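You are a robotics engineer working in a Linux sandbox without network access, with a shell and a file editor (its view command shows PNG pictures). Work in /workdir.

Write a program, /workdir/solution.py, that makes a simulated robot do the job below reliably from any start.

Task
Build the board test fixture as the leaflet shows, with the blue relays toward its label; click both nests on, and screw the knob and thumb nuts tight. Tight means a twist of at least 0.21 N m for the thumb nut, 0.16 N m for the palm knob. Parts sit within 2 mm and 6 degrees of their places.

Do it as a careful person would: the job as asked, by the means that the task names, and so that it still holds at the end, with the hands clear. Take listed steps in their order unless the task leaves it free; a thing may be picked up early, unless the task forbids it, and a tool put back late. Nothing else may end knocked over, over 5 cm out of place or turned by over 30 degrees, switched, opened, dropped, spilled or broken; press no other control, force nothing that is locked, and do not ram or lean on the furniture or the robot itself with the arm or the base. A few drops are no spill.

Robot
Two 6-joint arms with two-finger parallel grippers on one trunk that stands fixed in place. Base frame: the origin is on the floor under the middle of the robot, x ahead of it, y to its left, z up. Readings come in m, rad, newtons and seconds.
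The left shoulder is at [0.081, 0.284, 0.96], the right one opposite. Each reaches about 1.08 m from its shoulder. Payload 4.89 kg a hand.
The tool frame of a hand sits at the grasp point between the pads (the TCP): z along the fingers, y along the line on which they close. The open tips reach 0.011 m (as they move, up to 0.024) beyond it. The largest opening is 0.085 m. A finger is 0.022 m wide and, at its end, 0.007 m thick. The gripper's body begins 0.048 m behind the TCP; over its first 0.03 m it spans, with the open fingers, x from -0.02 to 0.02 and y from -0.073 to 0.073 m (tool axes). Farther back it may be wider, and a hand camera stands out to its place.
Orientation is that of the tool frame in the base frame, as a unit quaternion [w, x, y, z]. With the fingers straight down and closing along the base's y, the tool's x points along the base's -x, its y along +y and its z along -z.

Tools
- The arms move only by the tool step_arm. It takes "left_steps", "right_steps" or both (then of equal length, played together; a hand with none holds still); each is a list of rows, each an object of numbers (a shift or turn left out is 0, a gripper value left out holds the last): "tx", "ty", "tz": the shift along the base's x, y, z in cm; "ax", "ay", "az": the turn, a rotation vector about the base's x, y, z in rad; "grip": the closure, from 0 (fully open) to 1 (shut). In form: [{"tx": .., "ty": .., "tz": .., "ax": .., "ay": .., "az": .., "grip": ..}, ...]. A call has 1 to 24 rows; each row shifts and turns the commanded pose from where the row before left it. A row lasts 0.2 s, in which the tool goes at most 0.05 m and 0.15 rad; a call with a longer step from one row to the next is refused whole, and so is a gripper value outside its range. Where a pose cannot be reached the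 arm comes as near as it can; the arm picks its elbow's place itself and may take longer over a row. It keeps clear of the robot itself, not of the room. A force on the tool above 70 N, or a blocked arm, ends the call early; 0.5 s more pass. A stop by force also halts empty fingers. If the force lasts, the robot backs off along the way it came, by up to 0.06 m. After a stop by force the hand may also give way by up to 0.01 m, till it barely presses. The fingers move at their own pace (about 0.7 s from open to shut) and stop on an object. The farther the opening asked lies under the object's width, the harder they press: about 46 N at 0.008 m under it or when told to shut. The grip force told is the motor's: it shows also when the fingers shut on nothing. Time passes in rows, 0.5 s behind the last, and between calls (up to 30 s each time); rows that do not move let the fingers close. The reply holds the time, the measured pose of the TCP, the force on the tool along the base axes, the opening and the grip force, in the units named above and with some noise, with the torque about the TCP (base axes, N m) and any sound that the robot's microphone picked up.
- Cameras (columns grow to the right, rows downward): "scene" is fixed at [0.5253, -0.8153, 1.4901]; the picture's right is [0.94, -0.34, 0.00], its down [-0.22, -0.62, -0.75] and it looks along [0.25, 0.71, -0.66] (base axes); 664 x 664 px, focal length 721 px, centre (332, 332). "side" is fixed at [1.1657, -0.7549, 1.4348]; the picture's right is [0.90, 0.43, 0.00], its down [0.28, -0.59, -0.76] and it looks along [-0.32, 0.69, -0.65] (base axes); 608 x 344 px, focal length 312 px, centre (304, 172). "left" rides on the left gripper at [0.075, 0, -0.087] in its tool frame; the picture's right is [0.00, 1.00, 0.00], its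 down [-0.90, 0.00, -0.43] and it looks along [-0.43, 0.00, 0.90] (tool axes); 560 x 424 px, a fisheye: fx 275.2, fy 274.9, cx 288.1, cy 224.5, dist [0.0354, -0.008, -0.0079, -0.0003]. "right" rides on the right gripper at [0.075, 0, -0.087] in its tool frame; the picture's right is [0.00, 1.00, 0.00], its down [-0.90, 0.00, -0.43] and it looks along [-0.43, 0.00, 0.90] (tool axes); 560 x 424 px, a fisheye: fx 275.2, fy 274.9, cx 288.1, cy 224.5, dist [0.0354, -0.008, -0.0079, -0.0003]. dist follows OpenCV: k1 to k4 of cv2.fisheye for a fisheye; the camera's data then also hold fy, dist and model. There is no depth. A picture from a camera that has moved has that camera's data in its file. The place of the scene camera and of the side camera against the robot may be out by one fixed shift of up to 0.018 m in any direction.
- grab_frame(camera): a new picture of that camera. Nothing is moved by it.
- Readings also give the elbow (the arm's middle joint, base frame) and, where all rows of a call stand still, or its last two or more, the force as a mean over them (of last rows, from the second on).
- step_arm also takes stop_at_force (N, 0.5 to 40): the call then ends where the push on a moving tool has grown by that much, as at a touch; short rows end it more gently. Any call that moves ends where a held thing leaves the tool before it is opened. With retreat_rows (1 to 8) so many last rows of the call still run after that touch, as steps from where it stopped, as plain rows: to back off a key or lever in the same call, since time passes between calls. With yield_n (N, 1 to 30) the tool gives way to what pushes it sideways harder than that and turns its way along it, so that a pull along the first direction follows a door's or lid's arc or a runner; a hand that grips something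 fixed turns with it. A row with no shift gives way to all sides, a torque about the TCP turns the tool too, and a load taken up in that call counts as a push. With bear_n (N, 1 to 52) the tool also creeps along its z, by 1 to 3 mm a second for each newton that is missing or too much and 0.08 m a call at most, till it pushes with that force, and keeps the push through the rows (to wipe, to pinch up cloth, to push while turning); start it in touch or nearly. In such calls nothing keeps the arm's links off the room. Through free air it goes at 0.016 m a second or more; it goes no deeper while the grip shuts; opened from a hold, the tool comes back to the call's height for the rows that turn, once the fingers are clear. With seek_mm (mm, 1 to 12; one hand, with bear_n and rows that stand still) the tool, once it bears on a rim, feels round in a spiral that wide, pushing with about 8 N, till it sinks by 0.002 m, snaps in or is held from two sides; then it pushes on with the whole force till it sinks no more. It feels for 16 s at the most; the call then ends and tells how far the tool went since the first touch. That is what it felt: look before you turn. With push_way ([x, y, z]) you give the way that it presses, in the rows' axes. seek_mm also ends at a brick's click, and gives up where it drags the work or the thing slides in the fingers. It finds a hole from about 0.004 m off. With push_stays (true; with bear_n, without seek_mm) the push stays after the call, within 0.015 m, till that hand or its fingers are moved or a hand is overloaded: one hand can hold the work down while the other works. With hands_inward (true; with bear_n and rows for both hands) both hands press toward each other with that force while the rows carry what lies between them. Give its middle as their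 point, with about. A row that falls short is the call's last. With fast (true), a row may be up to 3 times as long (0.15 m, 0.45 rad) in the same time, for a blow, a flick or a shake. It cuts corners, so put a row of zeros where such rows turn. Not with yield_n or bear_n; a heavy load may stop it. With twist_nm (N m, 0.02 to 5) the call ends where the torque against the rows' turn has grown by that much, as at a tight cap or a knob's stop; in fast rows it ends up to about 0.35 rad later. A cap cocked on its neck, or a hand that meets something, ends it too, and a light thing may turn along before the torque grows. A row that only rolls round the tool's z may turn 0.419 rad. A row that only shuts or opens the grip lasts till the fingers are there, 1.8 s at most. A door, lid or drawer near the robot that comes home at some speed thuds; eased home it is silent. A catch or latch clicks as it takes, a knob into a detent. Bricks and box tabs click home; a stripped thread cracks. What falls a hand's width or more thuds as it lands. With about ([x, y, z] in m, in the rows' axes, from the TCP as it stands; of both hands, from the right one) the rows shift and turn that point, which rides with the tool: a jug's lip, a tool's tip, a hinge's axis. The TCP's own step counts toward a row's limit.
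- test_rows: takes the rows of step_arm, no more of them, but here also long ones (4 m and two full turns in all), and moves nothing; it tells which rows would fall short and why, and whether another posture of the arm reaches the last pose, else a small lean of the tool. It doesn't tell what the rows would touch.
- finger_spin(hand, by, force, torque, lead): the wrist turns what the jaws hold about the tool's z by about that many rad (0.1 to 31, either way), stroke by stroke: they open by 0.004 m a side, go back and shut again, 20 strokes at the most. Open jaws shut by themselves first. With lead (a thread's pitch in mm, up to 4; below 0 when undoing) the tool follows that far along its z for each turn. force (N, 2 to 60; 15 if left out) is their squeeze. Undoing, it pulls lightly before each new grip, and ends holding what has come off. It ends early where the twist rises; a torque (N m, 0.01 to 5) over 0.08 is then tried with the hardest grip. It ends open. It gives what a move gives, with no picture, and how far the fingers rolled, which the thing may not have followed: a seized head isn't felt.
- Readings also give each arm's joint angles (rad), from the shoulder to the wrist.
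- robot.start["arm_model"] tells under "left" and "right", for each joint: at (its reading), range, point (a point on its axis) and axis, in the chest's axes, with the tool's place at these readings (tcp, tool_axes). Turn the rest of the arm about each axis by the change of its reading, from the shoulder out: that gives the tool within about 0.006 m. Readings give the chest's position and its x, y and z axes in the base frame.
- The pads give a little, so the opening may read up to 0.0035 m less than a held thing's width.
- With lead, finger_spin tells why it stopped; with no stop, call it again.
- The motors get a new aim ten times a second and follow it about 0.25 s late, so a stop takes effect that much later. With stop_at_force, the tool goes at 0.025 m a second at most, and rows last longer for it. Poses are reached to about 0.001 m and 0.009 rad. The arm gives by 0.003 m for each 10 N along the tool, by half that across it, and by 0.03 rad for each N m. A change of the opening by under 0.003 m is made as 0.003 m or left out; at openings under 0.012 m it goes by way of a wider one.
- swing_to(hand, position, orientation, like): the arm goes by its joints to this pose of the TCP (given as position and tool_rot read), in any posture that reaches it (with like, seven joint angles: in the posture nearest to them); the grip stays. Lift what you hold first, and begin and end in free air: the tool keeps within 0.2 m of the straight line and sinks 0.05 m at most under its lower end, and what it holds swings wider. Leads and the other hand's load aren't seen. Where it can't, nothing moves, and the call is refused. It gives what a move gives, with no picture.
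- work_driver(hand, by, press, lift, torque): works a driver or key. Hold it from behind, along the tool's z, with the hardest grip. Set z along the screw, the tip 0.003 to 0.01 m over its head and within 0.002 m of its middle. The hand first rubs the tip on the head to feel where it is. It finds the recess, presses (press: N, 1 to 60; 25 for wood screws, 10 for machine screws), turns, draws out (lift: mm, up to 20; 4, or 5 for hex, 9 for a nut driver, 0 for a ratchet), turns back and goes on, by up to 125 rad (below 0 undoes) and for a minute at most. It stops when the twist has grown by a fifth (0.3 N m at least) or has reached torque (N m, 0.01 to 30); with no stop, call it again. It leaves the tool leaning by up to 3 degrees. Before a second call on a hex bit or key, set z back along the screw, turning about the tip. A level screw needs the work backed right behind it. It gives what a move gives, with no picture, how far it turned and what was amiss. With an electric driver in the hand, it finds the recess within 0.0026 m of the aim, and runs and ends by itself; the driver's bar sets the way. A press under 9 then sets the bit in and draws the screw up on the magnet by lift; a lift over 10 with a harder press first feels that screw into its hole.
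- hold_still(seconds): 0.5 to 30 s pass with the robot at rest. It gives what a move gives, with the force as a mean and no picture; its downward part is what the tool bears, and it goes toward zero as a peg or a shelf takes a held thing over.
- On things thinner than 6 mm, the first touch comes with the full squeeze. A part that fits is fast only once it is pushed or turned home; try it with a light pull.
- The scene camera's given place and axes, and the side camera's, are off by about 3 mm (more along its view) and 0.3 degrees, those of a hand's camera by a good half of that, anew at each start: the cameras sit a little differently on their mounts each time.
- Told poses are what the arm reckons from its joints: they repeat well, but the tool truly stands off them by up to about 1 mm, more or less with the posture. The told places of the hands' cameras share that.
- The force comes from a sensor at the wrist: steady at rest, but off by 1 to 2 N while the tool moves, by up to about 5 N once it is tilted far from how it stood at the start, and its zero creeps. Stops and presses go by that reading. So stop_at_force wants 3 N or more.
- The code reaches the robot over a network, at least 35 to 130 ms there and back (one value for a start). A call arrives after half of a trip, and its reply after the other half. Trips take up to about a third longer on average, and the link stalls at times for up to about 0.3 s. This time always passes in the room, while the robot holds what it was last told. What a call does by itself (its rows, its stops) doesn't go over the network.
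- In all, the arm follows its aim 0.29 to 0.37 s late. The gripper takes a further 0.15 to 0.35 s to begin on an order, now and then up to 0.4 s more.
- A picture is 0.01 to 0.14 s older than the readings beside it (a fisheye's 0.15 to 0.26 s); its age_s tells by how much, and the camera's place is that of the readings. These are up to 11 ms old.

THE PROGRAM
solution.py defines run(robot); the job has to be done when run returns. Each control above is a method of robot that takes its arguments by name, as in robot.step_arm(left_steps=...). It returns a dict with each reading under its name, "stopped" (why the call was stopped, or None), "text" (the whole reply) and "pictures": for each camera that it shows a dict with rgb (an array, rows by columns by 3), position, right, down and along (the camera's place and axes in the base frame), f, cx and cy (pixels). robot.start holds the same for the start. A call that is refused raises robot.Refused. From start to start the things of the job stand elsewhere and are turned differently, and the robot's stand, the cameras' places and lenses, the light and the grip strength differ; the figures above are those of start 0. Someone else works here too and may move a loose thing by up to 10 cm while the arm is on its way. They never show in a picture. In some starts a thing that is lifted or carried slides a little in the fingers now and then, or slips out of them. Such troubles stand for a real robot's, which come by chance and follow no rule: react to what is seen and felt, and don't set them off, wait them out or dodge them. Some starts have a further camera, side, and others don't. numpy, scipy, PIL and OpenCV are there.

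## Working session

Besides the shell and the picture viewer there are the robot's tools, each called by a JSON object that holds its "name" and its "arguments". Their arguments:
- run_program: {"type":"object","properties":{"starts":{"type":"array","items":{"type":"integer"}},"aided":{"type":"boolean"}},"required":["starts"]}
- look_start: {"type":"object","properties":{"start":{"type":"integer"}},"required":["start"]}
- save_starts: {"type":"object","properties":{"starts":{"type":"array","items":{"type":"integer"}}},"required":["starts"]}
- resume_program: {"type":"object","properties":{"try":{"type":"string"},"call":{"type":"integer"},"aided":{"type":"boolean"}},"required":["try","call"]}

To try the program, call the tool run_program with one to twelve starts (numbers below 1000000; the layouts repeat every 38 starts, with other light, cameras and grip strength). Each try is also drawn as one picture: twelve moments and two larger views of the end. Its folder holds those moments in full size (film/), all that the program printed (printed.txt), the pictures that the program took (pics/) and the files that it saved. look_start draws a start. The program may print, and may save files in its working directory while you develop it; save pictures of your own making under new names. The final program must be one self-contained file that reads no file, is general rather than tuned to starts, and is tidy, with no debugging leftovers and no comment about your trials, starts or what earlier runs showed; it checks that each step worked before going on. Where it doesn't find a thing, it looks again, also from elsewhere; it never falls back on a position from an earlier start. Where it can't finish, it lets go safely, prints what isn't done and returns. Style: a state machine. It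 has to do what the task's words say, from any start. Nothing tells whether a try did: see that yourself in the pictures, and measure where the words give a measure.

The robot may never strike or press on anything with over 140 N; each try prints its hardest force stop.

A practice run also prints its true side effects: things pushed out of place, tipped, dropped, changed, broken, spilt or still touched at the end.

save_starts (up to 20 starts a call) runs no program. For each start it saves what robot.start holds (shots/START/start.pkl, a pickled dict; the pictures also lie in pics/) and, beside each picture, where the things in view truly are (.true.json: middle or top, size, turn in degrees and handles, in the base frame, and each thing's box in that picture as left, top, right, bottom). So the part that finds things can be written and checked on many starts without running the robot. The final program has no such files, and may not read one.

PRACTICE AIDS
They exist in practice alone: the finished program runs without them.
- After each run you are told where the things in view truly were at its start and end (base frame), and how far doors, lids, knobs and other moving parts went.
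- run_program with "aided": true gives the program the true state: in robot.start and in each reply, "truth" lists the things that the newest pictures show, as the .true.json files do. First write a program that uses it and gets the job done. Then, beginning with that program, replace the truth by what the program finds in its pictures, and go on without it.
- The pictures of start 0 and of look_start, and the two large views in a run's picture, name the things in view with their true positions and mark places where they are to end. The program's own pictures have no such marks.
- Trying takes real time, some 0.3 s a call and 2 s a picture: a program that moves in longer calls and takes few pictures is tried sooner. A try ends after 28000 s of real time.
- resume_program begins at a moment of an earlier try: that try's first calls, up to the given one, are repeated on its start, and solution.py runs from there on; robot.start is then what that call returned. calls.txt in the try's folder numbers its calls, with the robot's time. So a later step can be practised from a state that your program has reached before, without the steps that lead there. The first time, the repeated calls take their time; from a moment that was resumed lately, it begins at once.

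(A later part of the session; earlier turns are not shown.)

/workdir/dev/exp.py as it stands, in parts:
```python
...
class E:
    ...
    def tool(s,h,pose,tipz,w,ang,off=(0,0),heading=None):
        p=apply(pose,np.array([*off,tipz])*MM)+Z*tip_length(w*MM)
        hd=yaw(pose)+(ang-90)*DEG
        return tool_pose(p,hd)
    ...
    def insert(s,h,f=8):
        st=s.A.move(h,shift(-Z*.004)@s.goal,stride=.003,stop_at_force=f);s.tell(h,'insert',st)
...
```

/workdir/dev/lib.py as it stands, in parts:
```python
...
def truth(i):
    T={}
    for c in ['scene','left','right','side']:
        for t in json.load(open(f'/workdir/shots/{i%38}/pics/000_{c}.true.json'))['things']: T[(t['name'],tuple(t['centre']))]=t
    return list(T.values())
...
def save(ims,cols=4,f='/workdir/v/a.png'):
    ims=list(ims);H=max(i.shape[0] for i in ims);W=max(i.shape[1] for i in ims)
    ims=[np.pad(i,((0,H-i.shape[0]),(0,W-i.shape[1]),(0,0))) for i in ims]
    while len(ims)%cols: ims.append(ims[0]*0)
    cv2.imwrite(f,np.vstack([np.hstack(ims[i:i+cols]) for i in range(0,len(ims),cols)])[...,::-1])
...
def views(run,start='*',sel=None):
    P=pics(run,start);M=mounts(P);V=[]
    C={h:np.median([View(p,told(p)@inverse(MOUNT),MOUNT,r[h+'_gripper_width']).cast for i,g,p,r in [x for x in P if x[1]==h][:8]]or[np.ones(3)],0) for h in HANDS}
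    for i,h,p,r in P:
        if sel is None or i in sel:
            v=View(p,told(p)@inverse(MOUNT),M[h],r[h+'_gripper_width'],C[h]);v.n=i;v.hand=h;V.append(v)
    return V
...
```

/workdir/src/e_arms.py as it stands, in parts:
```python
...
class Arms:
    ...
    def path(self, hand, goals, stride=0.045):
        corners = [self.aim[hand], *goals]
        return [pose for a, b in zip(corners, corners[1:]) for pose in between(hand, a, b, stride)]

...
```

```bash
cd /workdir && cat src/a_geometry.py src/b1_hand.py src/b2_parts.py
```

```text
import itertools
from dataclasses import dataclass, field
from functools import lru_cache

import cv2
import numpy as np
from scipy.spatial.transform import Rotation

MM = 0.001
DEG = np.pi / 180
X, Y, Z = np.eye(3)
HANDS = ("left", "right")
BENCH = 0.74
UNTRACKED = "plain"


# ---------------------------------------------------------------- poses

def unit(v):
    return v / np.maximum(np.linalg.norm(v, axis=-1, keepdims=True), 1e-12)


def frame(rot=np.eye(3), at=(0, 0, 0)):
    pose = np.eye(4)
    pose[:3, :3], pose[:3, 3] = rot, at
    return pose


def shift(by):
    return frame(at=by)


def turn(vector):
    return frame(cv2.Rodrigues(np.asarray(vector, float))[0])


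def inverse(pose):
    return np.linalg.inv(pose)


def apply(pose, points):
    """Carries points by one pose or by a stack of poses."""
    moved = points @ np.swapaxes(pose[..., :3, :3], -1, -2)
    return moved + (pose[:3, 3] if pose.ndim == 2 else pose[..., None, :3, 3])


def nudged(pose, step):
    """Shifts a pose and turns it about its own origin, in the outer axes."""
    return frame(turn(step[3:6])[:3, :3] @ pose[:3, :3], pose[:3, 3] + step[:3])


def gap(a, b):
    """The step that nudges pose a into pose b."""
    spin = Rotation.from_matrix(b[:3, :3] @ a[:3, :3].T).as_rotvec()
    return np.r_[b[:3, 3] - a[:3, 3], spin]


def aligned(pose, own_axis, direction):
    """Turns a pose the shortest way until one of its axes points along direction."""
    now = pose[:3, :3] @ own_axis
    about = np.cross(now, direction)
    angle = np.arctan2(np.linalg.norm(about), now @ direction)
    return nudged(pose, np.r_[0, 0, 0, unit(about) * angle])


def ramp(value, zero, one):
    return np.clip((value - zero) / (one - zero), 0, 1)


# ---------------------------------------------------------------- shapes

class Solid:
    """A convex body of one paint, given as a stack of rings of corners."""

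    def __init__(self, rings, paint):
        self.rings, self.paint = np.asarray(rings, float) * MM, paint
        self.corners = self.rings.reshape(-1, 3)
        self.middle = (self.corners.min(0) + self.corners.max(0)) / 2
        self.radius = np.linalg.norm(self.corners - self.middle, axis=1).max()
        around = np.roll(self.rings, -1, 1) - self.rings
        self.sides = unit(np.cross(around[:-1], np.diff(self.rings, axis=0)))
        self.up = unit(np.cross(around[0, 0], around[0, 1]))
        self.normals = np.vstack([self.sides.reshape(-1, 3), -self.up, self.up])
        self.levels = (self.corners @ self.normals.T).max(0)

    def edges(self):
        """Yields both ends of each edge and the normals of the faces that meet there."""
        count = self.rings.shape[1]
        faces = [[-self.up] * count, *self.sides, [self.up] * count]
        for k, ring in enumerate(self.rings):
            for i in range(count):
                yield ring[i], ring[(i + 1) % count], faces[k][i], faces[k + 1][i]
                if k:
                    yield self.rings[k - 1][i], ring[i], faces[k][i - 1], faces[k][i]

    def contains(self, points):
        return (points @ self.normals.T < self.levels).all(-1)

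    def entry(self, origins, rays):
        """How far each ray goes until it enters; infinite where it misses."""
        slope = rays @ self.normals.T
        slope = np.where(np.abs(slope) < 1e-9, 1e-9, slope)
        run = (self.levels - origins @ self.normals.T) / slope
        enters = np.where(slope < 0, run, 0).max(-1)
        leaves = np.where(slope > 0, run, np.inf).min(-1)
        return np.where(enters < leaves, enters, np.inf)


def rectangle(length, width, z, at=(0, 0)):
    return [(at[0] + i * length / 2, at[1] + j * width / 2, z)
            for i, j in ((1, 1), (-1, 1), (-1, -1), (1, -1))]


def circle(diameter, z, at=(0, 0), sides=20):
    return [(at[0] + diameter / 2 * np.cos(a), at[1] + diameter / 2 * np.sin(a), z)
            for a in np.arange(sides) * 2 * np.pi / sides]


def box(paint, length, width, low, high, at=(0, 0)):
    return Solid([rectangle(length, width, z, at) for z in (low, high)], paint)


def hollow_box(paint, length, width, low, high, hole_length, hole_width):
    ends = [box(paint, (length - hole_length) / 2, hole_width, low, high, (side * (length + hole_length) / 4, 0))
            for side in (1, -1)]
    return ends + [box(paint, length, (width - hole_width) / 2, low, high, (0, side * (width + hole_width) / 4))
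                   for side in (1, -1)]


def lathe(paint, profile, at=(0, 0), sides=20):
    """A turned body from pairs of height and diameter."""
    return Solid([circle(diameter, z, at, sides) for z, diameter in profile], paint)


class Shape:
    """Solids, plus flat outlines (holes, labels) that face the way they wind."""

    def __init__(self, solids, marks=(), spacing=None, creases=True):
        self.solids, self.marks = solids, marks
        self.corners = np.vstack([solid.corners for solid in solids])
        self.middle = (self.corners.min(0) + self.corners.max(0)) / 2
        self.radius = np.linalg.norm(self.corners - self.middle, axis=1).max()
        spacing = spacing or self.radius / 22.2 + 0.5 * MM
        edges = [(*edge, solid.paint) for solid in solids if solid.paint != UNTRACKED
                 for edge in solid.edges()]
        for mark in marks:
            mark = np.asarray(mark) * MM
            facing = unit(np.cross(mark[1] - mark[0], mark[2] - mark[1]))
            edges += [(a, b, facing, facing, "mark") for a, b in zip(mark, np.roll(mark, -1, 0))]
        samples = []
        for a, b, *rest in edges:
            count = int(np.linalg.norm(b - a) / spacing) + 1
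            samples += [(a + (b - a) * (k + 0.5) / count, unit(b - a), *rest) for k in range(count)]
        columns = list(map(np.array, zip(*samples)))
        real = ~self._seams(*columns)
        self.points, self.along, self.face_a, self.face_b, self.paint = (column[real] for column in columns)
        self.marked = self.paint == "mark"
        self.sharp = creases & ((self.face_a * self.face_b).sum(1) < 0.6)

    def _seams(self, points, along, face_a, face_b, paint):
        """The edge points at which a solid goes on flush into another of its paint."""
        filled = 0
        for a, b in itertools.product((0.04 * MM, -0.04 * MM), repeat=2):
            beside = points + a * face_a + b * face_b
            filled += np.any([solid.contains(beside) & (paint == solid.paint) for solid in self.solids], 0)
        return (np.abs((face_a * face_b).sum(1)) < 0.1) & (filled % 2 == 0)


def joined(bodies):
    """One shape made of several (shape, pose)."""
    return Shape([Solid(apply(pose, solid.rings) / MM, solid.paint) for shape, pose in bodies for solid in shape.solids],
                 [apply(pose, np.multiply(mark, MM)) / MM for shape, pose in bodies for mark in shape.marks])


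def top_surface(bodies, spots):
    """Height and paint of the highest solid over each (x, y); minus infinity where there is none."""
    height, paint = np.full(len(spots), -np.inf), np.full(len(spots), "", "U8")
    for shape, pose in bodies:
        for solid in shape.solids:
            corners = apply(pose, solid.corners)[:, :2]
            near = np.flatnonzero(((spots >= corners.min(0)) & (spots <= corners.max(0))).all(1))
            top = 2 - solid.entry(apply(inverse(pose), np.c_[spots[near], np.full(len(near), 2)]), -pose[2, :3])
            higher = top > height[near]
            height[near[higher]], paint[near[higher]] = top[higher], solid.paint
    return height, paint


def first_hits(bodies, eye, rays):
    """For each ray: distance, paint and index of the first (shape, pose) that it meets."""
    depth = np.full(len(rays), np.inf)
    paint = np.full(len(rays), "", "U8")
    owner = np.full(len(rays), -1)
    for index, (shape, pose) in enumerate(bodies):
        origin, local = apply(inverse(pose), eye), rays @ pose[:3, :3]

        def passing(ball):
            offset = ball.middle - origin
            slack = offset @ offset - ball.radius ** 2
            return np.flatnonzero(local @ offset > (np.sqrt(slack) if slack > 0 else -1))

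        for solid in shape.solids if len(passing(shape)) else ():
            near = passing(solid)
            if len(near):
                run = solid.entry(origin, local[near])
                closer = run < depth[near]
                near = near[closer]
                depth[near], paint[near], owner[near] = run[closer], solid.paint, index
    return depth, paint, owner


# ---------------------------------------------------------------- the gripper's shape

OPEN = 0.0852


def tip_length(width):
    """How far the finger tips reach beyond the TCP at an opening."""
    return np.sqrt(0.0575 ** 2 - (width / 2 - 0.0057) ** 2) - 0.0334


def gripper_link(side, joints, half_width):
    """A flat piece of a finger, drawn round joints given as the tool's y, z and a radius."""
    corners = [(side * (y + r * np.cos(a)), z + r * np.sin(a))
               for y, z, r in joints for a in np.arange(8) * np.pi / 4]
    outline = cv2.convexHull(np.array(corners, np.float32))[:, 0]
    return Solid([[(x, y, z) for y, z in outline] for x in (-half_width, half_width)], UNTRACKED)


def hand_shape(width):
    return hand_shape_mm(round(width / MM, 1))


@lru_cache(64)
def hand_shape_mm(opening):
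    half, tip = opening / 2, tip_length(opening * MM) / MM
    swing = np.arcsin((half - 5.7) / 57.5) - 0.57
    pivot, knuckle, heel = (13.2, -77.9, 6.5), (half + 7.5, tip - 44.5, 6.2), (half + 25.5, tip - 51, 5.2)
    crank = (30.6 + 31.8 * np.cos(swing), -84 - 31.8 * np.sin(swing), 6)
    solids = [Solid([rectangle(70, 84, -90), rectangle(40, 66, -57), rectangle(30, 46, -52)], UNTRACKED)]
    for side in (1, -1):
        pad = [rectangle(length, 6.6, tip - back, (0, side * (half + 3.4)))
               for back, length in ((37.4, 22), (3.4, 22), (0, 16))]
        solids += [Solid(pad, "black"),
                   gripper_link(side, [(half + 8.5, tip - 18, 3), (half + 9.5, tip - 44, 3)], 7.5),
                   gripper_link(side, [knuckle, heel], 13.5),
                   gripper_link(side, [knuckle, pivot], 19.5),
                   gripper_link(side, [heel, crank], 13.5)]
    return Shape(solids, spacing=1.5 * MM, creases=False)


# ---------------------------------------------------------------- the parts' shapes, in mm

POSTS = ((74, 0), (-74, 0))
PEGS = ((31, 0), (-31, 0))
WINDOWS = ((26, 0), (-26, 0))
CORNERS = ((52, 19), (52, -19), (-52, 19), (-52, -19))

BASE = Shape([box("slate", 190, 100, 0, 16), box("white", 110, 11, 16, 16.2, (0, -41)),
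              *(lathe("metal", [(16, 10), (84, 10), (85, 8.4)], at) for at in POSTS),
              *(lathe("metal", [(85, 6), (103, 6)], at) for at in POSTS),
              *(lathe("brass", [(16, 8), (19, 8)], at) for at in PEGS),
              *(lathe("brass", [(19, 4), (25, 3)], at, 8) for at in PEGS)],
             [circle(6.5, 16, at) for at in CORNERS])
BOARD = Shape([box("green", 76, 44, 0, 1.6), box("orange", 40, 9, 1.6, 12, (0, 15.5)),
               *(box("blue", 15, 19.4, 1.6, 16.6, (x, -9)) for x in (10, -10))],
              [circle(4.6, 1.6, at) for at in PEGS])
PILLAR = Shape([lathe("brass", [(7, 13.86), (33, 13.86)], sides=6),
                lathe("brass", [(0, 3.8), (2, 6), (7, 6)], sides=12),
                lathe("brass", [(33, 6), (38, 6), (40, 3.8)], sides=12)])
PROBE_PLATE = Shape([box("orange", 170, 58, 0, 8)],
                    [*(circle(10.6, 8, at) for at in POSTS), *(circle(6.7, 8, at) for at in CORNERS),
                     *(rectangle(14.4, 20.4, 8, at) for at in WINDOWS)])
BLOCK = Shape([box("beige", 20, 28, 10, 17), box("beige", 14, 20, 0, 10)])
NEST = Shape(hollow_box("blue", 40, 54, 0, 8, 20.7, 28.8) + hollow_box("blue", 40, 54, 8, 10.7, 25.7, 45.7))
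SLEEVE = Shape([lathe("red", [(0, 20), (30, 20)])], [circle(10.6, 30)])
PRESS_PLATE = Shape([box("metal", 170, 40, 0, 8), lathe("metal", [(8, 6), (19, 6)])],
                    [*(circle(10.6, 8, at) for at in POSTS), *(circle(7.4, 8, at) for at in WINDOWS)])
PIN = Shape([lathe("white", [(22, 14), (31.1, 14), (32, 12.2)]), lathe("white", [(0, 4), (5, 7), (22, 7)], sides=12)])
KNOB = Shape([lathe("green", [(19, 30), (28.4, 30), (31.4, 22), (32.4, 10)], sides=12),
              lathe("green", [(0, 15), (19, 15)])])
NUT = Shape([lathe("black", [(4.5, 28), (14.6, 28)], sides=12), lathe("black", [(0, 16), (4.5, 16)])],
            [circle(8.4, 14.6)])

RACK = Shape([box("cream", 200, 100, 0, 20)],
             [*(circle(7, 20, (x, 25)) for x in (-75, -25, 25, 75)), *(circle(7, 20, (x, -25)) for x in (-75, -25)),
              *(rectangle(14.5, 20.5, 20, (x, -25)) for x in (25, 75))])
TRAY = Shape([box("cream", 150, 252, 0, 5.5, (0, -94)), box("cream", 48, 24, 5.5, 16, (0, -181.5)),
              *(box("cream", 10, 154, 5.5, 20, (x, -45)) for x in (42, -42))])
LEAFLET = Shape([Solid([rectangle(420, 180, 0, (0, 90)), rectangle(420, 6, 258, (0, 152))], "print")])
```

```bash
cd /workdir && cat src/c_view.py src/e_arms.py
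```

```text
# ---------------------------------------------------------------- pictures

MOUNT = frame(np.array([[0, -0.90283, -0.43], [1, 0, 0], [0, -0.43, 0.90283]]), (0.0748, 0, -0.0872))


# For each paint: hue and its tolerance in degrees, the chroma at which it fades in and out, the least brightness.
PAINTS = {"red": (2, 13, (0.22, 0.4, 2, 3), 0), "orange": (28, 14, (0.17, 0.33, 2, 3), 0),
          "brass": (64, 17, (0.19, 0.32, 2, 3), 0), "beige": (65, 22, (0.11, 0.16, 0.27, 0.33), 0.75),
          "cream": (65, 40, (0.03, 0.055, 0.14, 0.2), 0.6), "green": (145, 40, (0.12, 0.26, 2, 3), 0),
          "blue": (244, 28, (0.15, 0.28, 2, 3), 0), "slate": (230, 45, (0.025, 0.05, 0.16, 0.24), 0),
          "metal": (0, 360, (-2, -1, 0.05, 0.08), 0.7), "card": (50, 14, (0.2, 0.3, 2, 3), 0)}


def sample(image, pixels):
    """Bilinear look-up of an image at an array of (column, row) pairs."""
    grid = pixels.reshape(len(pixels), -1, 2).astype(np.float32)
    values = cv2.remap(image, grid, None, cv2.INTER_LINEAR, borderMode=cv2.BORDER_REPLICATE)
    return values.reshape(pixels.shape[:-1] + image.shape[2:])


class View:
    """One picture of a hand camera, with its colours taken relative to the bench's grey."""

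    def __init__(self, picture, tool, mount, width, cast=None):
        self.tool, self.width = tool, width
        self.pose = tool @ mount
        self.eye = self.pose[:3, 3]
        self.hand_body = (hand_shape(width), tool)
        self.focal = np.array([picture["f"], picture["fy"]])
        self.centre = np.array([picture["cx"], picture["cy"]])
        self.angles = np.linspace(0, 1.45, 300)
        self.radii = self.angles * np.polyval([*picture["dist"][::-1], 1], self.angles ** 2)
        self.rgb = np.asarray(picture["rgb"])
        self.size = np.array(self.rgb.shape[1::-1])
        self.open = self._open_area()
        patches = cv2.resize(self.rgb.astype(np.float32) + 2, tuple(self.size // 4), interpolation=cv2.INTER_AREA)
        usable = cv2.resize(self.open * 1.0, tuple(self.size // 4), interpolation=cv2.INTER_AREA) > 0.99
        self.cast = commonest_cast(patches[usable]) if cast is None else cast
        light = cv2.resize(bench_light(patches / self.cast, usable), tuple(self.size))
        red, green, blue = cv2.split(((self.rgb + 2.0) / self.cast / light[..., None]).astype(np.float32))
        self.contrast = cv2.merge([(red + green + blue) / 3, red - green, green - blue])
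        grey, warm, yellow = cv2.split(cv2.GaussianBlur(self.contrast, (0, 0), 0.8))
        self.brightness = grey + np.maximum(np.maximum(2 * warm + yellow, yellow - warm), -warm - 2 * yellow) / 3
        self.chroma, self.hue = cv2.cartToPolar(warm, yellow, angleInDegrees=True)
        self.chroma /= self.brightness + 0.08
        self.paints = {}

    def _open_area(self):
        """The pixels inside the lens's circle that the hand does not cover."""
        columns, rows = np.meshgrid(*map(np.arange, self.size))
        inside = np.hypot(columns - self.centre[0], rows - self.centre[1]) < 1.04 * self.focal[0]
        return inside & (cv2.dilate(self.drawn(*self.hand_body), np.ones((5, 5))) == 0)

    def project(self, points):
        local = (points - self.eye) @ self.pose[:3, :3]
        off_axis = np.hypot(local[..., 0], local[..., 1]) + 1e-12
        radius = np.interp(np.arctan2(off_axis, local[..., 2]), self.angles, self.radii)
        return self.centre + self.focal * local[..., :2] * (radius / off_axis)[..., None]

    def rays(self, pixels):
        flat = (pixels - self.centre) / self.focal
        angle = np.interp(np.linalg.norm(flat, axis=-1, keepdims=True), self.radii, self.angles)
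        return np.concatenate([unit(flat) * np.sin(angle), np.cos(angle)], -1) @ self.pose[:3, :3].T

    def at_height(self, pixels, height):
        rays = self.rays(pixels)
        return self.eye + rays * (height - self.eye[2]) / np.minimum(rays[..., 2:], -1e-3)

    def in_frame(self, pixels, border=4):
        inside = ((pixels > border) & (pixels < self.size - 1 - border)).all(-1)
        return inside & (np.linalg.norm(pixels - self.centre, axis=-1) < 1.04 * self.focal[0] - border)

    def shows(self, points):
        pixels = self.project(points)
        cells = np.clip(np.rint(pixels).astype(int), 0, self.size - 1)
        return self.in_frame(pixels) & self.open[cells[..., 1], cells[..., 0]]

    def scale(self, point):
        """Pixels for each metre at a point."""
        return self.focal[0] / np.linalg.norm(point - self.eye)

    def drawn(self, shape, pose, corner=(0, 0), size=None):
        """The silhouette of a body, in the whole picture or in a window of it."""
        mask = np.zeros(tuple(self.size if size is None else size)[::-1], np.uint8)
        for solid in shape.solids:
            pixels = np.rint((self.project(apply(pose, solid.corners)) - corner) * 8).astype(np.int32)
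            cv2.fillConvexPoly(mask, cv2.convexHull(pixels), 1, shift=3)
        return mask

    def paint(self, name):
        """How much each pixel looks like a paint, from 0 to 255."""
        if name not in self.paints:
            self.paints[name] = (self._likeness(name) * 255).astype(np.uint8)
        return self.paints[name]

    def _likeness(self, name):
        if name == "black":
            return ramp(self.brightness, 0.72, 0.52) * ramp(self.chroma, 0.17, 0.11)
        if name == "white":
            return ramp(self.brightness + 3 * self.chroma, 1.2, 1.45) * ramp(self.chroma, 0.14, 0.1)
        if name == "edge":
            return ramp(cv2.morphologyEx(self.brightness, cv2.MORPH_GRADIENT, np.ones((5, 5))), 0.06, 0.25)
        if name == "print":
            busy, papery = (cv2.blur(self.paint(cue) * self.open, (31, 31)) / 255 for cue in ("edge", "cream"))
            marked = ramp(8 * self.chroma + np.abs(self.brightness - 1), 0.3, 0.5)
            return marked * ramp(busy, 0.1, 0.3) * ramp(papery, 0.1, 0.25)
        hue, tolerance, chroma, least = PAINTS[name]
        return (ramp(np.abs((self.hue - hue + 180) % 360 - 180), 1.3 * tolerance, 0.7 * tolerance)
                * np.interp(self.chroma, chroma, (0, 1, 1, 0)) * ramp(self.brightness, least - 0.15, least + 0.1))


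def commonest_cast(colours):
    """The commonest colour, scaled to a green of one."""
    logs = np.log(colours)
    tones = np.c_[(logs[:, ::2] - logs[:, 1:2]) / 0.02, logs[:, 1] / 0.4]
    alike = np.abs(tones[::97, None] - tones[None]).max(-1) < 1
    return np.median((colours / colours[:, 1:2])[alike[alike.sum(1).argmax()]], axis=0)


def bench_light(colours, usable):
    """How bright the bench is, or would be, at each place of a picture."""
    grey = colours.mean(-1)
    neutral = usable * (ramp(np.ptp(colours, axis=-1) / grey, 0.05, 0.02) + 1e-3)
    counts, levels = np.histogram(np.log(grey), 40, (np.log(45), np.log(215)), weights=neutral)
    usual = np.exp(levels[np.convolve(counts, np.hanning(9), "same").argmax()] + 0.02)
    weight = neutral * ramp(np.abs(np.log(grey / usual)), 0.4, 0.25)
    return (cv2.GaussianBlur(weight * grey, (0, 0), 8) + 0.03 * usual) / (cv2.GaussianBlur(weight, (0, 0), 8) + 0.03)


# ---------------------------------------------------------------- fitting a shape to pictures

def seen_edges(view, shape, pose, others):
    """The edge points that a view shows: index, paint on either side, and weight."""
    points = apply(pose, shape.points)
    to_eye = unit(apply(inverse(pose), view.eye) - shape.points)
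    front_a, front_b = (shape.face_a * to_eye).sum(1), (shape.face_b * to_eye).sum(1)
    outline = front_a * front_b < 0
    inner = (shape.sharp | shape.marked) & (np.minimum(front_a, front_b) > 0.2)
    index = np.flatnonzero((outline | inner) & view.in_frame(view.project(points)))
    pixels, normals = edge_pixels(view, shape, pose, index)
    rays = view.rays(np.concatenate([pixels, pixels - 2 * normals, pixels + 2 * normals]))
    hits = first_hits([(shape, pose), *others], view.eye, rays)
    depth, paint, owner = (values.reshape(3, -1) for values in hits)
    distance = np.linalg.norm(points[index] - view.eye, axis=1)
    crowded = ((owner[1:] > 0) & (depth[1:] < distance - 4 * MM)).any(0)
    seen = (depth[0] > distance - 0.6 * MM) & ~crowded
    paint = np.where((owner[1:] == 0) & (paint[1] != paint[2]), paint[1:], "")
    weight = np.where((paint != "").any(0) | shape.marked[index], 1.0, 0.3)
    seen &= (hits[1].reshape(3, -1)[1:] != UNTRACKED).all(0) | (owner[1:] > 0).any(0)
    return index[seen], paint[:, seen], weight[seen]


def edge_pixels(view, shape, pose, index):
    points = shape.points[index]
    pixels = view.project(apply(pose, points))
    along = unit(view.project(apply(pose, points + 1e-4 * shape.along[index])) - pixels)
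    return pixels, along[:, ::-1] * (1, -1)


def edge_offsets(view, pixels, normals, paints, reach):
    """How far along its normal each edge lies in the picture, and how plain it is there."""
    half = int(2 * reach) + 4
    steps = np.arange(-half, half + 1) * 0.5
    line = pixels[:, None] + steps[:, None] * normals[:, None]
    beside = (normals[:, ::-1] * (1, -1))[:, None]
    profile = sum(sample(view.contrast, line + k * beside) for k in (-1, 0, 1)) / 3
    change = profile[:, 4:] + profile[:, 3:-1] - profile[:, 1:-3] - profile[:, :-4]
    slope = np.linalg.norm(change, axis=-1)[:, 1:-1] / 3
    likeness = np.zeros(line.shape[:2])
    for side, sign in zip(paints, (1, -1)):
        for name in set(side) - {""}:
            likeness[side == name] += sign / 255 * sample(view.paint(name), line[side == name])
    agrees = np.clip(likeness[:, :-8] - likeness[:, 8:], -0.2, 1)
    before, here, after = slope[:, :-2], slope[:, 1:-1], slope[:, 2:]
    steps = steps[4:-4]
    plain = here ** 2 / (here ** 2 + 0.025 ** 2) * ((here >= before) & (here > after))
    merit = plain * here ** 0.3 * (0.35 + agrees) * np.exp(-0.7 * (steps / reach) ** 2)
    best = np.arange(len(pixels)), merit.argmax(1)
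    bend = np.minimum(before[best] + after[best] - 2 * here[best], -1e-6)
    return steps[best[1]] + np.clip(0.25 * (before[best] - after[best]) / bend, -0.3, 0.3), plain[best]


def leeway(shifts, turns, axes=np.eye(3)):
    """The weight of a prior pose that may be off by so many mm and degrees along given axes."""
    basis = np.kron(np.eye(2), axes)
    spread = np.r_[np.multiply(shifts, MM), np.multiply(turns, DEG)]
    return basis @ np.diag(spread ** -2.0) @ basis.T


FREE = leeway((20, 20, 20), (30, 30, 30))
LEVEL = leeway((20, 20, 0.5), (0.1, 0.1, 30))


def fit(shape, pose, views, prior=LEVEL, search=4 * MM, others=(), anchor=None, with_hand=True):
    """Moves a pose until the shape's edges lie on the pictures' edges."""
    anchor = pose if anchor is None else anchor
    edges, bloom = {}, 0.0
    for stage, share in enumerate((1, 0.7, 0.45, 0.25, 0.1, 0)):
        rows, offsets, weights, tolerances = [], [], [], []
        for view in views:
            if stage % 2 == 0:
                edges[view] = seen_edges(view, shape, pose, [view.hand_body] * with_hand + list(others))
            index, paints, weight = edges[view]
            if len(index) < 3:
                continue
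            reach = np.clip(share * search * view.scale(pose[:3, 3]), 1.5, 40)
            pixels, normals = edge_pixels(view, shape, pose, index)
            offset, plain = edge_offsets(view, pixels, normals, paints, reach)
            points = apply(pose, shape.points[index])
            pull = ((view.project(points[:, None] + 1e-5 * np.eye(3)) - pixels[:, None])
                    * normals[:, None]).sum(-1) / 1e-5
            outward = (paints[0] != "") * 1.0 - (paints[1] != "")
            rows.append(np.c_[pull, np.cross(points - pose[:3, 3], pull), outward])
            offsets.append(offset - bloom * outward)
            weights.append(weight * plain * min(1, 60 / weight.sum()) / 0.5 ** 2)
            tolerances.append(np.full(len(index), 0.2 + 0.25 * reach))
        if not rows:
            break
        rows, offsets, weights, tolerances = map(np.concatenate, (rows, offsets, weights, tolerances))
        stiffness = np.pad(prior, (0, 1))
        stiffness[6, 6] = 0.15 ** -2 if share < 0.2 else 1e6
        back, step = np.r_[gap(pose, anchor), -bloom], np.zeros(7)
        for slack in (3, 2, 1, 1):
            weighted = rows.T * weights / (1 + ((offsets - rows @ step) / (slack * tolerances)) ** 2) ** 2
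            step = np.linalg.solve(weighted @ rows + stiffness, weighted @ offsets + stiffness @ back)
        pose, bloom = nudged(pose, step), bloom + step[6]
    return pose


# ---------------------------------------------------------------- arms

DOWN = frame(np.diag([-1.0, 1.0, -1.0]))
SIDE = {"left": 1, "right": -1}
ARM_AXIS = {hand: np.array([0.06, 0.42 * SIDE[hand], 0.96]) for hand in HANDS}
ARM_LENGTH, ARM_OFFSET, WRIST_LINK, TOOL_LINK = 0.816, 0.134, 0.1, 0.242
ROLL_LIMIT = 2.9


class Posture:
    """How an arm stands for one tool pose or a stack of them."""

    def __init__(self, hand, tools):
        pointing, back = tools[..., :3, 2], -tools[..., :3, 0]
        self.wrist = tools[..., :3, 3] - TOOL_LINK * pointing
        out = self.wrist - ARM_AXIS[hand]
        radius = np.maximum(np.hypot(out[..., 0], out[..., 1]), 0.14)
        self.azimuth = np.arctan2(out[..., 1], out[..., 0]) + SIDE[hand] * np.arcsin(ARM_OFFSET / radius)
        leftward = np.stack([-np.sin(self.azimuth), np.cos(self.azimuth), 0 * radius], -1)
        ahead = unit(np.cross(pointing, leftward))
        self.bend = self.wrist - WRIST_LINK * ahead
        self.forearm = self.bend + SIDE[hand] * ARM_OFFSET * leftward
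        span = np.linalg.norm(self.forearm - ARM_AXIS[hand], axis=-1)
        self.slack = np.minimum(ARM_LENGTH - span, np.minimum(span - 0.14, radius - 0.27))
        self.roll = np.arctan2(-(np.cross(ahead, back) * pointing).sum(-1), (ahead * back).sum(-1))


def tool_pose(at, heading=0.0, lean=(0, 0, 0)):
    return shift(at) @ turn(lean) @ turn(Z * heading) @ DOWN


def tool_coordinates(hand, tool):
    """Position, heading as wound up in the wrist, and lean of a tool pose."""
    upright = aligned(tool, Z, -Z)
    posture = Posture(hand, tool)
    wound = posture.azimuth + posture.roll
    heading = np.arctan2(-upright[1, 0], -upright[0, 0])
    heading = wound + (heading - wound + np.pi) % (2 * np.pi) - np.pi
    return np.r_[tool[:3, 3], heading, gap(upright, tool)[3:]]


def between(hand, start, goal, stride=0.045):
    """Poses from one to another in steps that fit a row and keep the wrist in its range."""
    a, b = tool_coordinates(hand, start), tool_coordinates(hand, goal)
    turning = np.hypot(b[3] - a[3], np.linalg.norm(b[4:] - a[4:])) + 0.4 * np.linalg.norm(b[4:] - a[4:])
    count = int(max(np.linalg.norm(b[:3] - a[:3]) / stride, turning / 0.148)) + 1
    return [tool_pose(c[:3], c[3], c[4:]) for c in np.linspace(a, b, count + 1)[1:]]


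def within_reach(hand, tool):
    """Draws a pose in toward the shoulder until the arm reaches it."""
    for _ in range(4):
        lacking = 0.006 - Posture(hand, tool).slack
        inward = (ARM_AXIS[hand] - tool[:3, 3]) * (1, 1, 0)
        if lacking > 0:
            tool = shift(unit(inward) * lacking * np.sign(np.linalg.norm(inward) - 0.55)) @ tool
    return tool


class Arms:
    """The robot's controls in terms of tool poses."""

    def __init__(self, robot):
        self.robot, self.reading = robot, robot.start
        self.aim = {hand: self.tool(hand) for hand in HANDS}
        self.mount = dict.fromkeys(HANDS, MOUNT)
        self.told_mounts = {hand: [] for hand in HANDS}

    def tool(self, hand):
        rot = Rotation.from_quat(np.roll(self.reading[hand + "_tool_rot"], -1)).as_matrix()
        return frame(rot, self.reading[hand + "_position"])

    def width(self, hand):
        return self.reading[hand + "_gripper_width"]

    def force(self, hand):
        return np.array(self.reading[hand + "_wrist_force"])

    def torque(self, hand):
        return np.array(self.reading[hand + "_wrist_torque"])

    def call(self, control, **arguments):
        """Runs a control and tells why it stopped early, if it did."""
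        self.reading = getattr(self.robot, control)(**arguments)
        for hand in HANDS:
            off = gap(self.aim[hand], self.tool(hand))
            strayed = np.linalg.norm(off[:3]) > 1.5 * MM or np.linalg.norm(off[3:]) > 1.5 * DEG
            self.aim[hand] = nudged(self.aim[hand], off if strayed else 0.5 * off)
        return self.reading["stopped"]

    def path(self, hand, goals, stride=0.045):
        corners = [self.aim[hand], *goals]
        return [pose for a, b in zip(corners, corners[1:]) for pose in between(hand, a, b, stride)]

    def play(self, paths, **options):
        """Moves the hands through lists of poses, a row for each."""
        for first in range(0, max(map(len, paths.values())), 24):
            count = min(24, max(map(len, paths.values())) - first)
            steps = {hand + "_steps": [self._row(hand, path[min(first + k, len(path) - 1)]) for k in range(count)]
                     for hand, path in paths.items()}
            stopped = self.call("step_arm", **steps, **options)
            if stopped:
                return stopped
        return None

    def _row(self, hand, pose):
        step = gap(self.aim[hand], pose)
        step /= max(1, np.linalg.norm(step[:3]) / 0.0499, np.linalg.norm(step[3:]) / 0.1499)
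        self.aim[hand] = nudged(self.aim[hand], step)
        return dict(zip(("tx", "ty", "tz", "ax", "ay", "az"), map(float, step * (100, 100, 100, 1, 1, 1))))

    def move(self, hand, *goals, stride=0.045, **options):
        path = self.path(hand, goals, stride)
        return self.play({hand: path + path[-1:]}, **options)

    def jaws(self, hand, width):
        return self.call("step_arm", **{hand + "_steps": [{"grip": float(np.clip(1 - width / OPEN, 0, 1))}]})

    def look(self, hand):
        picture = self.robot.grab_frame(camera=hand)["pictures"][hand]
        axes = np.column_stack([picture[name] for name in ("right", "down", "along")])
        told = frame(Rotation.from_matrix(axes).as_matrix(), picture["position"])
        self.told_mounts[hand].append(gap(MOUNT, inverse(self.tool(hand)) @ told))
        tool = told @ inverse(nudged(MOUNT, np.median(self.told_mounts[hand], axis=0)))
        return View(picture, tool, self.mount[hand], self.width(hand))
```

```bash
cd /workdir && cat dev/lib.py dev/rec.py dev/exp.py dev/gt.py dev/calls.py dev/m.py; cat solution.py; ls runs | tr '\n' ' '
```

```text
import glob,pickle,json,time,sys
for _f in sorted(glob.glob('/workdir/src/*.py')): exec(compile(open(_f).read(),_f,'exec'))
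np.set_printoptions(precision=2,suppress=True,linewidth=170)
def told(p): return frame(Rotation.from_matrix(np.c_[p['right'],p['down'],p['along']]).as_matrix(),p['position'])
def truth(i):
    T={}
    for c in ['scene','left','right','side']:
        for t in json.load(open(f'/workdir/shots/{i%38}/pics/000_{c}.true.json'))['things']: T[(t['name'],tuple(t['centre']))]=t
    return list(T.values())
def overlay(view,bodies,size=420,others=None,pad=8,box=None,hand=True,text=''):
    pts=[]
    for k,(s,p) in enumerate(bodies):
        idx,pa,w=seen_edges(view,s,p,[view.hand_body]*hand+(others if others is not None else bodies[:k]+bodies[k+1:]))
        pts.append(np.c_[view.project(apply(p,s.points[idx])),w])
    pts=np.vstack(pts) if pts else np.zeros((0,3))
    if box is None:
        c=np.clip(view.project(apply(bodies[0][1],bodies[0][0].corners)),0,view.size)
        lo,hi=c.min(0)-pad,c.max(0)+pad;m=(lo+hi)/2;r=(hi-lo).max()/2;box=(*(m-r),*(m+r))
    sc=size/(box[2]-box[0])
    im=cv2.warpAffine(view.rgb,np.array([[sc,0,-sc*box[0]],[0,sc,-sc*box[1]]]),(size,int(round(sc*(box[3]-box[1])))),flags=cv2.INTER_CUBIC)
    for x,y,w in pts: cv2.circle(im,(int((x-box[0])*sc*8),int((y-box[1])*sc*8)),8 if sc>1.5 else 4,(255,0,255) if w==1 else (0,255,255),-1,cv2.LINE_AA,3)
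    cv2.putText(im,text,(4,14),0,.45,(255,255,0),1)
    return im
def save(ims,cols=4,f='/workdir/v/a.png'):
    ims=list(ims);H=max(i.shape[0] for i in ims);W=max(i.shape[1] for i in ims)
    ims=[np.pad(i,((0,H-i.shape[0]),(0,W-i.shape[1]),(0,0))) for i in ims]
    while len(ims)%cols: ims.append(ims[0]*0)
    cv2.imwrite(f,np.vstack([np.hstack(ims[i:i+cols]) for i in range(0,len(ims),cols)])[...,::-1])
def pics(run,start='*'):
    from rec import read
    out=[];last=None
    for i,(n,k,r) in enumerate(read(run,start)):
        if n=='grab_frame': h=k['camera'];out.append((i,h,r['pictures'][h],last))
        else: last=r
    return out
def mounts(P):
    M={}
    for h in HANDS:
        O=[]
        for i,g,p,r in [x for x in P if x[1]==h and x[3][h+'_gripper_width']>.084][:5]:
            v=View(p,told(p)@inverse(MOUNT),MOUNT,r[h+'_gripper_width'])
            O.append((inverse(v.tool)@fit(*v.hand_body,[v],leeway((3,3,3),(.01,.01,.01)),6*MM,with_hand=False))[:3,3])
        M[h]=shift(-np.median(O,0))@MOUNT if O else MOUNT
    return M
def views(run,start='*',sel=None):
    P=pics(run,start);M=mounts(P);V=[]
    C={h:np.median([View(p,told(p)@inverse(MOUNT),MOUNT,r[h+'_gripper_width']).cast for i,g,p,r in [x for x in P if x[1]==h][:8]]or[np.ones(3)],0) for h in HANDS}
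    for i,h,p,r in P:
        if sel is None or i in sel:
            v=View(p,told(p)@inverse(MOUNT),M[h],r[h+'_gripper_width'],C[h]);v.n=i;v.hand=h;V.append(v)
    return V
def at(x,y,yaw,z=BENCH): return shift((x,y,z))@turn(Z*yaw*DEG)
def mm(g): return np.r_[g[:3]*1e3,g[3:]/DEG]
import pickle,time
class Rec:
    """Wraps the robot and records every call and reply."""
    def __init__(s,robot): s._r=robot;s.start=robot.start;s.Refused=robot.Refused;s.f=open('rec.pkl','wb');s.n=0;pickle.dump(('start',{},robot.start),s.f)
    def __getattr__(s,name):
        def call(**k):
            r=getattr(s._r,name)(**k);s.n+=1;pickle.dump((name,k,r),s.f);s.f.flush();return r
        return call
def read(run,start='*'):
    import glob
    f=open(glob.glob(f'/workdir/runs/{int(run):03d}_start{start}/rec.pkl')[0],'rb');L=[]
    while True:
        try: L.append(pickle.load(f))
        except Exception: return L
from lib import *
from rec import Rec
def at(x,y,yaw,z=BENCH): return shift((x,y,z))@turn(Z*yaw*DEG)
def yaw(p): return np.arctan2(p[1,0],p[0,0])
def mm(g): return np.r_[g[:3]*1e3,g[3:]/DEG]
class E:
    def __init__(s,robot):
        s.R=Rec(robot);s.A=Arms(s.R);s.placed=[]
    def dump(s): pickle.dump((s.A.mount,s.A.told_mounts,s.base,s.placed,getattr(s,'held',None)),open(f'/workdir/v/state.pkl','wb'))
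    def load(s,f): s.A.mount,s.A.told_mounts,s.base,s.placed,s.held=pickle.load(open(f,'rb'))
    def log(s,*a): print(f'[{s.R.n}]',*a)
    def calib(s,h):
        v=s.A.look(h);q=fit(*v.hand_body,[v],leeway((3,3,3),(.01,.01,.01)),6*MM,with_hand=False)
        o=inverse(v.tool)@q;s.A.mount[h]=inverse(o)@s.A.mount[h];s.log('calib',h,o[:3,3]*1e3)
    def tool(s,h,pose,tipz,w,ang,off=(0,0),heading=None):
        p=apply(pose,np.array([*off,tipz])*MM)+Z*tip_length(w*MM)
        hd=yaw(pose)+(ang-90)*DEG
        return tool_pose(p,hd)
    def up(s,h,z=.93):
        t=s.A.aim[h].copy();t[2,3]=z;return s.A.move(h,within_reach(h,t))
    def over(s,t,z=.93):
        t=t.copy();t[2,3]=z;return within_reach(s.h,t)
    def pick(s,h,shape,pose,tipz,w,ang,off=(0,0),round=False,others=(),spare=16):
        A=s.A;A.jaws(h,OPEN);V=[];s.h=h
        pr=leeway((20,20,.5),(.1,.1,.01 if round else 30))
        for d in((0,.03,.07),(0,-.03,.04),(0,0,.035)):
            t=s.tool(h,pose,tipz,w,ang,off)@shift((d[0],d[1],-d[2]))
            A.move(h,*([] if V else [s.over(t)]),t);V.append(A.look(h));p=fit(shape,pose,V,pr,8*MM if len(V)==1 else 3*MM,others);pose=p
        A.jaws(h,min(OPEN,(w+spare)*MM));t=s.tool(h,pose,tipz,w,ang,off)
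        st=A.move(h,t,stride=.01,stop_at_force=6)
        if st:s.log(st)
        A.jaws(h,(w-8)*MM);s.log('grip',A.width(h),A.reading[h+'_grasp_force'],A.force(h))
        g=inverse(A.tool(h))@pose;g[1,3]-=apply(g,np.array([*off,tipz])*MM)[1]
        A.move(h,shift(Z*.02)@A.aim[h],stride=.01);s.up(h);v=A.look(h)
        if A.width(h)<(w-4)*MM: s.log('LOST');return s.pick(h,shape,pose,tipz,w,ang,off,round,others,spare)
        q=fit(shape,v.tool@g,[v],leeway((2,.3,.5),(.5,2,.01 if round else 2),v.tool[:3,:3]),3*MM);g2=inverse(v.tool)@q;s.log('in hand',mm(gap(g,g2)))
        s.held=(shape,g2,w,round);s.ims.append(overlay(v,[(shape,q)],250,pad=30))
    def hover(s,h,seat,above,spin=0):
        A=s.A;shape,g,w,round=s.held;rel=shift(np.array(seat)*MM)@turn(Z*spin*DEG)
        for k,up in enumerate((above+15,above+3)):
            t=s.base@shift(Z*up*MM)@rel@inverse(g)
            st=A.move(h,*([] if k else [s.over(t)]),t);v=A.look(h)
            b=fit(BASE,s.base,[v],leeway((5,5,2),(.3,.3,2)),3*MM,[(shape,v.tool@g)]+[(a,s.base@p) for a,p in s.placed])
            pass
            for a,p in s.placed:
                if a.radius>.08:
                    b=fit(a,s.base@p,[v],leeway((5,5,2),(.3,.3,2)),3*MM,[(shape,v.tool@g),(BASE,s.base)]+[(c,s.base@r) for c,r in s.placed if c is not a])@inverse(p)
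            s.base=b
        s.ims.append(overlay(v,[(shape,v.tool@g),(BASE,s.base)]+[(a,s.base@p) for a,p in s.placed],250,pad=40))
        s.rel=rel;s.goal=s.base@rel@inverse(g)
        A.move(h,shift(Z*(above+1.5)*MM)@s.goal)
    def tell(s,h,what,st=None):
        A=s.A;s.log(what,mm(gap(s.goal,A.tool(h))),'F',A.force(h),'T',A.torque(h),'w',A.width(h),[(k,v) for k,v in A.reading.items() if k not in s.R.start and not any(x in k for x in('allow','mean','stopped'))],(st or '')[30:60])
    def insert(s,h,f=8):
        st=s.A.move(h,shift(-Z*.004)@s.goal,stride=.003,stop_at_force=f);s.tell(h,'insert',st)
    def release(s,h):
        A=s.A;A.jaws(h,min(OPEN,(s.held[2]+6)*MM));s.tell(h,'open');st=A.move(h,shift(Z*.03)@A.aim[h],stride=.01);v=A.look(h);s.placed.append((s.held[0],s.rel))
        s.ims.append(overlay(v,[(s.held[0],s.base@s.rel)],250,pad=40));s.up(h)
    ims=[]
    def park(s,h): s.A.move(h,tool_pose((.45,.3*SIDE[h],1.04)))
from lib import *
SH={'fixture base':BASE,'relay board':BOARD,'brass pillar':PILLAR,'probe plate':PROBE_PLATE,'press plate':PRESS_PLATE,'probe block':BLOCK,'spring sleeve':SLEEVE,'presser pin':PIN,'board nest':NEST,'thumb nut':NUT}
def bodies(s,V):
    B=[]
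    for t in truth(s):
        if t['tilt']>2: continue
        sh=SH[t['name']];p=at(*t['centre'][:2],t['yaw'],t['foot_top_z'][0])
        W=sorted([v for v in V if v.shows(p[:3,3])],key=lambda v:-v.scale(p[:3,3]))[:3]
        B.append((sh,fit(sh,p,W,leeway((1,1,.3),(.1,.1,1)),2*MM)))
    return B
if __name__=='__main__':
    D={}
    for s in (1,2,7,10,14,15,17,23,35):
        V=views(5,s)[8:];B=bodies(s,V)
        for v in V:
            m=np.zeros(v.open.shape,bool)
            for b in B:
                if v.shows(b[1][:3,3]) and v.scale(b[1][:3,3])>750: m|=v.drawn(*b)>0
            r,c=np.nonzero(m&v.open)
            if not len(r): continue
            d,pa,o=first_hits(B,v.eye,v.rays(np.c_[c,r].astype(float)));col=cv2.GaussianBlur(v.colour,(0,0),.7)
            for k,b in enumerate(B):
              for n in set(pa[o==k]):
                if b[0] is BASE and n!='slate': continue
                q=np.zeros(m.shape,np.uint8);sel=(pa==n)&(o==k);q[r[sel],c[sel]]=1;q=cv2.erode(q,np.ones((4,4)))>0
                x=col[q];D.setdefault(n,[]).append(x[np.random.permutation(len(x))[:120]])
    D={k:np.vstack(v) for k,v in D.items()};pickle.dump(D,open('/workdir/v/paints.pkl','wb'))
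import sys;sys.path.insert(0,'/workdir/dev')
import numpy as np
from rec import read
run,st=(sys.argv[1].split(':')+['*'])[:2]
L=read(run,st)
for i in range(int(sys.argv[2]),min(len(L),int(sys.argv[3])+1)):
    n,k,r=L[i]
    if n=='grab_frame': print(i,'pic',k['camera']);continue
    for h in [h for h in ('left','right') if h+'_steps' in k or k.get('hand')==h]:
        S=k.get(h+'_steps',[]);tot=np.round([sum(s.get(a,0) for s in S)*10 for a in('tx','ty','tz')],1)
        print(i,n if n!='step_arm' else '',h[0],len(S),tot.tolist() if S and 'tx' in S[0] else '',{a:(round(b,3) if isinstance(b,float) else b) for a,b in k.items() if '_steps' not in a and a!='hand'} or '',[round((1-s['grip'])*85.2,1) for s in S if 'grip' in s] or '',r['time'],r[h+'_position'],'w',r[h+'_gripper_width'],r[h+'_grasp_force'],r[h+'_wrist_force'],r[h+'_wrist_torque'],(r['stopped'] or '')[:75],{x[:50]:str(r[x])[:200] for x in r if x not in L[0][2] and 'allow' not in x and 'mean' not in x and 'stopped in' not in x} or '')
import sys,cv2,numpy as np
# usage: m.py out scale cols [crop x0,y0,x1,y1 or -] files...
out,sc,cols,crop=sys.argv[1],float(sys.argv[2]),int(sys.argv[3]),sys.argv[4]
ims=[]
for f in sys.argv[5:]:
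    im=cv2.imread(f)
    if crop!='-':
        x0,y0,x1,y1=map(int,crop.split(','));im=im[y0:y1,x0:x1]
    im=cv2.resize(im,None,fx=sc,fy=sc,interpolation=cv2.INTER_CUBIC if sc>=1 else cv2.INTER_AREA)
    if ims: im=cv2.resize(im,ims[0].shape[1::-1])
    cv2.putText(im,f.split('/')[-1][:-4],(5,15),0,0.5,(0,255,255),1);ims.append(im)
while len(ims)%cols: ims.append(ims[0]*0)
cv2.imwrite(out,np.vstack([np.hstack(ims[i:i+cols]) for i in range(0,len(ims),cols)]))
import sys;sys.path.insert(0,'/workdir/dev')
from exp import *
def run(robot):
    e=E(robot);A=e.A;h='right';B=at(.787,-.0495,-16)
    t=e.tool(h,B,50,10,90,(-74,0));e.goal=t;A.jaws(h,.03);A.move(h,shift(Z*.1)@t,t);A.jaws(h,0);e.tell(h,'grip')
    d=-B[:3,0]
    for k in range(4):
        st=A.move(h,shift(d*.008*(k+1))@t,stride=.004,stop_at_force=20);e.tell(h,'drag',st)
        if st:break
    A.jaws(h,.03);e.up(h)
003_start0 004_start11 005_start1 005_start10 005_start14 005_start15 005_start17 005_start2 005_start23 005_start35 005_start7 006_start0 007_start0 008_start0 009_start0 010_start0 011_start0 012_start0 013_start0 014_start0 015_start0 
```

View /workdir/start0/pics/000_scene.png

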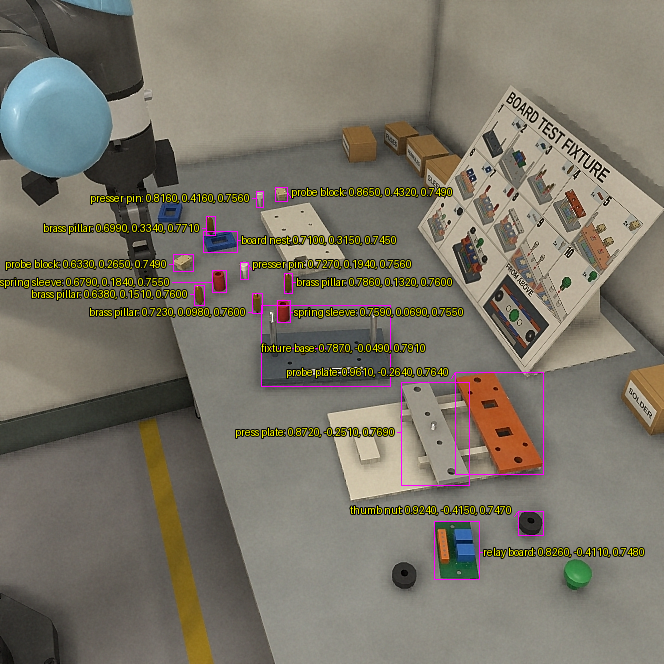

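```bash
cd /workdir && cat > /tmp/a.py <<'E'
import sys;sys.path.insert(0,'/workdir/dev')
from lib import *
V=views(5,14)
for v in V: print(v.n,v.hand,v.tool[:3,3],v.tool[:3,2],v.tool[:3,0])
save([cv2.resize(v.rgb,None,fx=.8,fy=.8,interpolation=cv2.INTER_AREA) for v in V[:12]],4)
import collections
D=collections.defaultdict(list)
for s in range(38):
    for t in truth(s): D[t['name']].append(t['centre'][:2]+[t['yaw']])
for k,v in D.items(): print(k,len(v),np.min(v,0),np.max(v,0))
print(truth(14)[0])
E
python3 /tmp/a.py
```

```text
2 left [0.45 0.2  1.04] [-0.25 -0.   -0.97] [-0.97 -0.    0.25]
3 right [ 0.42 -0.6   1.04] [-0.26 -0.   -0.97] [-0.97  0.    0.26]
5 left [0.72 0.25 1.04] [-0.26 -0.   -0.97] [-0.97 -0.    0.26]
6 right [ 0.72 -0.5   1.04] [-0.26  0.   -0.97] [-0.97  0.    0.26]
8 left [0.72 0.25 1.04] [-0.26 -0.   -0.97] [-0.97 -0.    0.26]
9 right [ 0.68 -0.15  1.04] [-0.26 -0.   -0.97] [-0.97  0.    0.26]
11 left [0.45 0.25 1.04] [-0.26 -0.   -0.97] [-0.97 -0.    0.26]
12 right [ 0.45 -0.2   1.04] [-0.26 -0.   -0.97] [-0.97  0.    0.26]
14 left [0.47 0.3  0.91] [ 0.    0.01 -1.  ] [-1.  0. -0.]
16 left [0.65 0.33 0.91] [ 0.    0.01 -1.  ] [-1.  0. -0.]
18 left [0.69 0.11 0.91] [-0.  0. -1.] [-1.  0.  0.]
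20 left [0.5  0.08 0.91] [ 0.  0. -1.] [-1.  0. -0.]
23 right [ 0.54 -0.14  0.91] [ 0.  0. -1.] [-1.   -0.01 -0.  ]
25 right [ 0.73 -0.11  0.91] [ 0.  0. -1.] [-1.   -0.01 -0.  ]
27 right [ 0.76 -0.33  0.91] [ 0.  0. -1.] [-1.   -0.01 -0.  ]
29 right [ 0.58 -0.36  0.91] [ 0. -0. -1.] [-1.  0. -0.]
31 right [ 0.61 -0.54  0.91] [ 0. -0. -1.] [-1.  0. -0.]
33 right [ 0.79 -0.51  0.91] [-0. -0. -1.] [-1.  0.  0.]
fixture base 38 [   0.45   -0.39 -178.  ] [  0.88   0.09 179.  ]
relay board 38 [   0.38   -0.74 -156.  ] [  0.94   0.01 172.  ]
brass pillar 152 [   0.36   -0.56 -180.  ] [  1.02   0.49 175.  ]
probe plate 38 [   0.55   -0.7  -142.  ] [  0.98  -0.17 -62.  ]
press plate 38 [   0.48   -0.64 -142.  ] [  0.89  -0.2  -62.  ]
probe block 76 [   0.39   -0.43 -179.  ] [  1.03   0.48 174.  ]
spring sleeve 76 [   0.45   -0.5  -162.  ] [  1.03   0.49 175.  ]
presser pin 76 [   0.42   -0.42 -179.  ] [  1.02   0.47 177.  ]
board nest 38 [   0.38   -0.34 -173.  ] [  1.03   0.49 163.  ]
thumb nut 38 [   0.38   -0.58 -166.  ] [  0.97  -0.03 170.  ]
{'name': 'fixture base', 'centre': [0.634, -0.099, 0.791], 'size': [0.19, 0.1, 0.103], 'yaw': -172.0, 'tilt': 0, 'foot_top_z': [0.74, 0.843], 'box': [292, 152, 343, 196]}
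```

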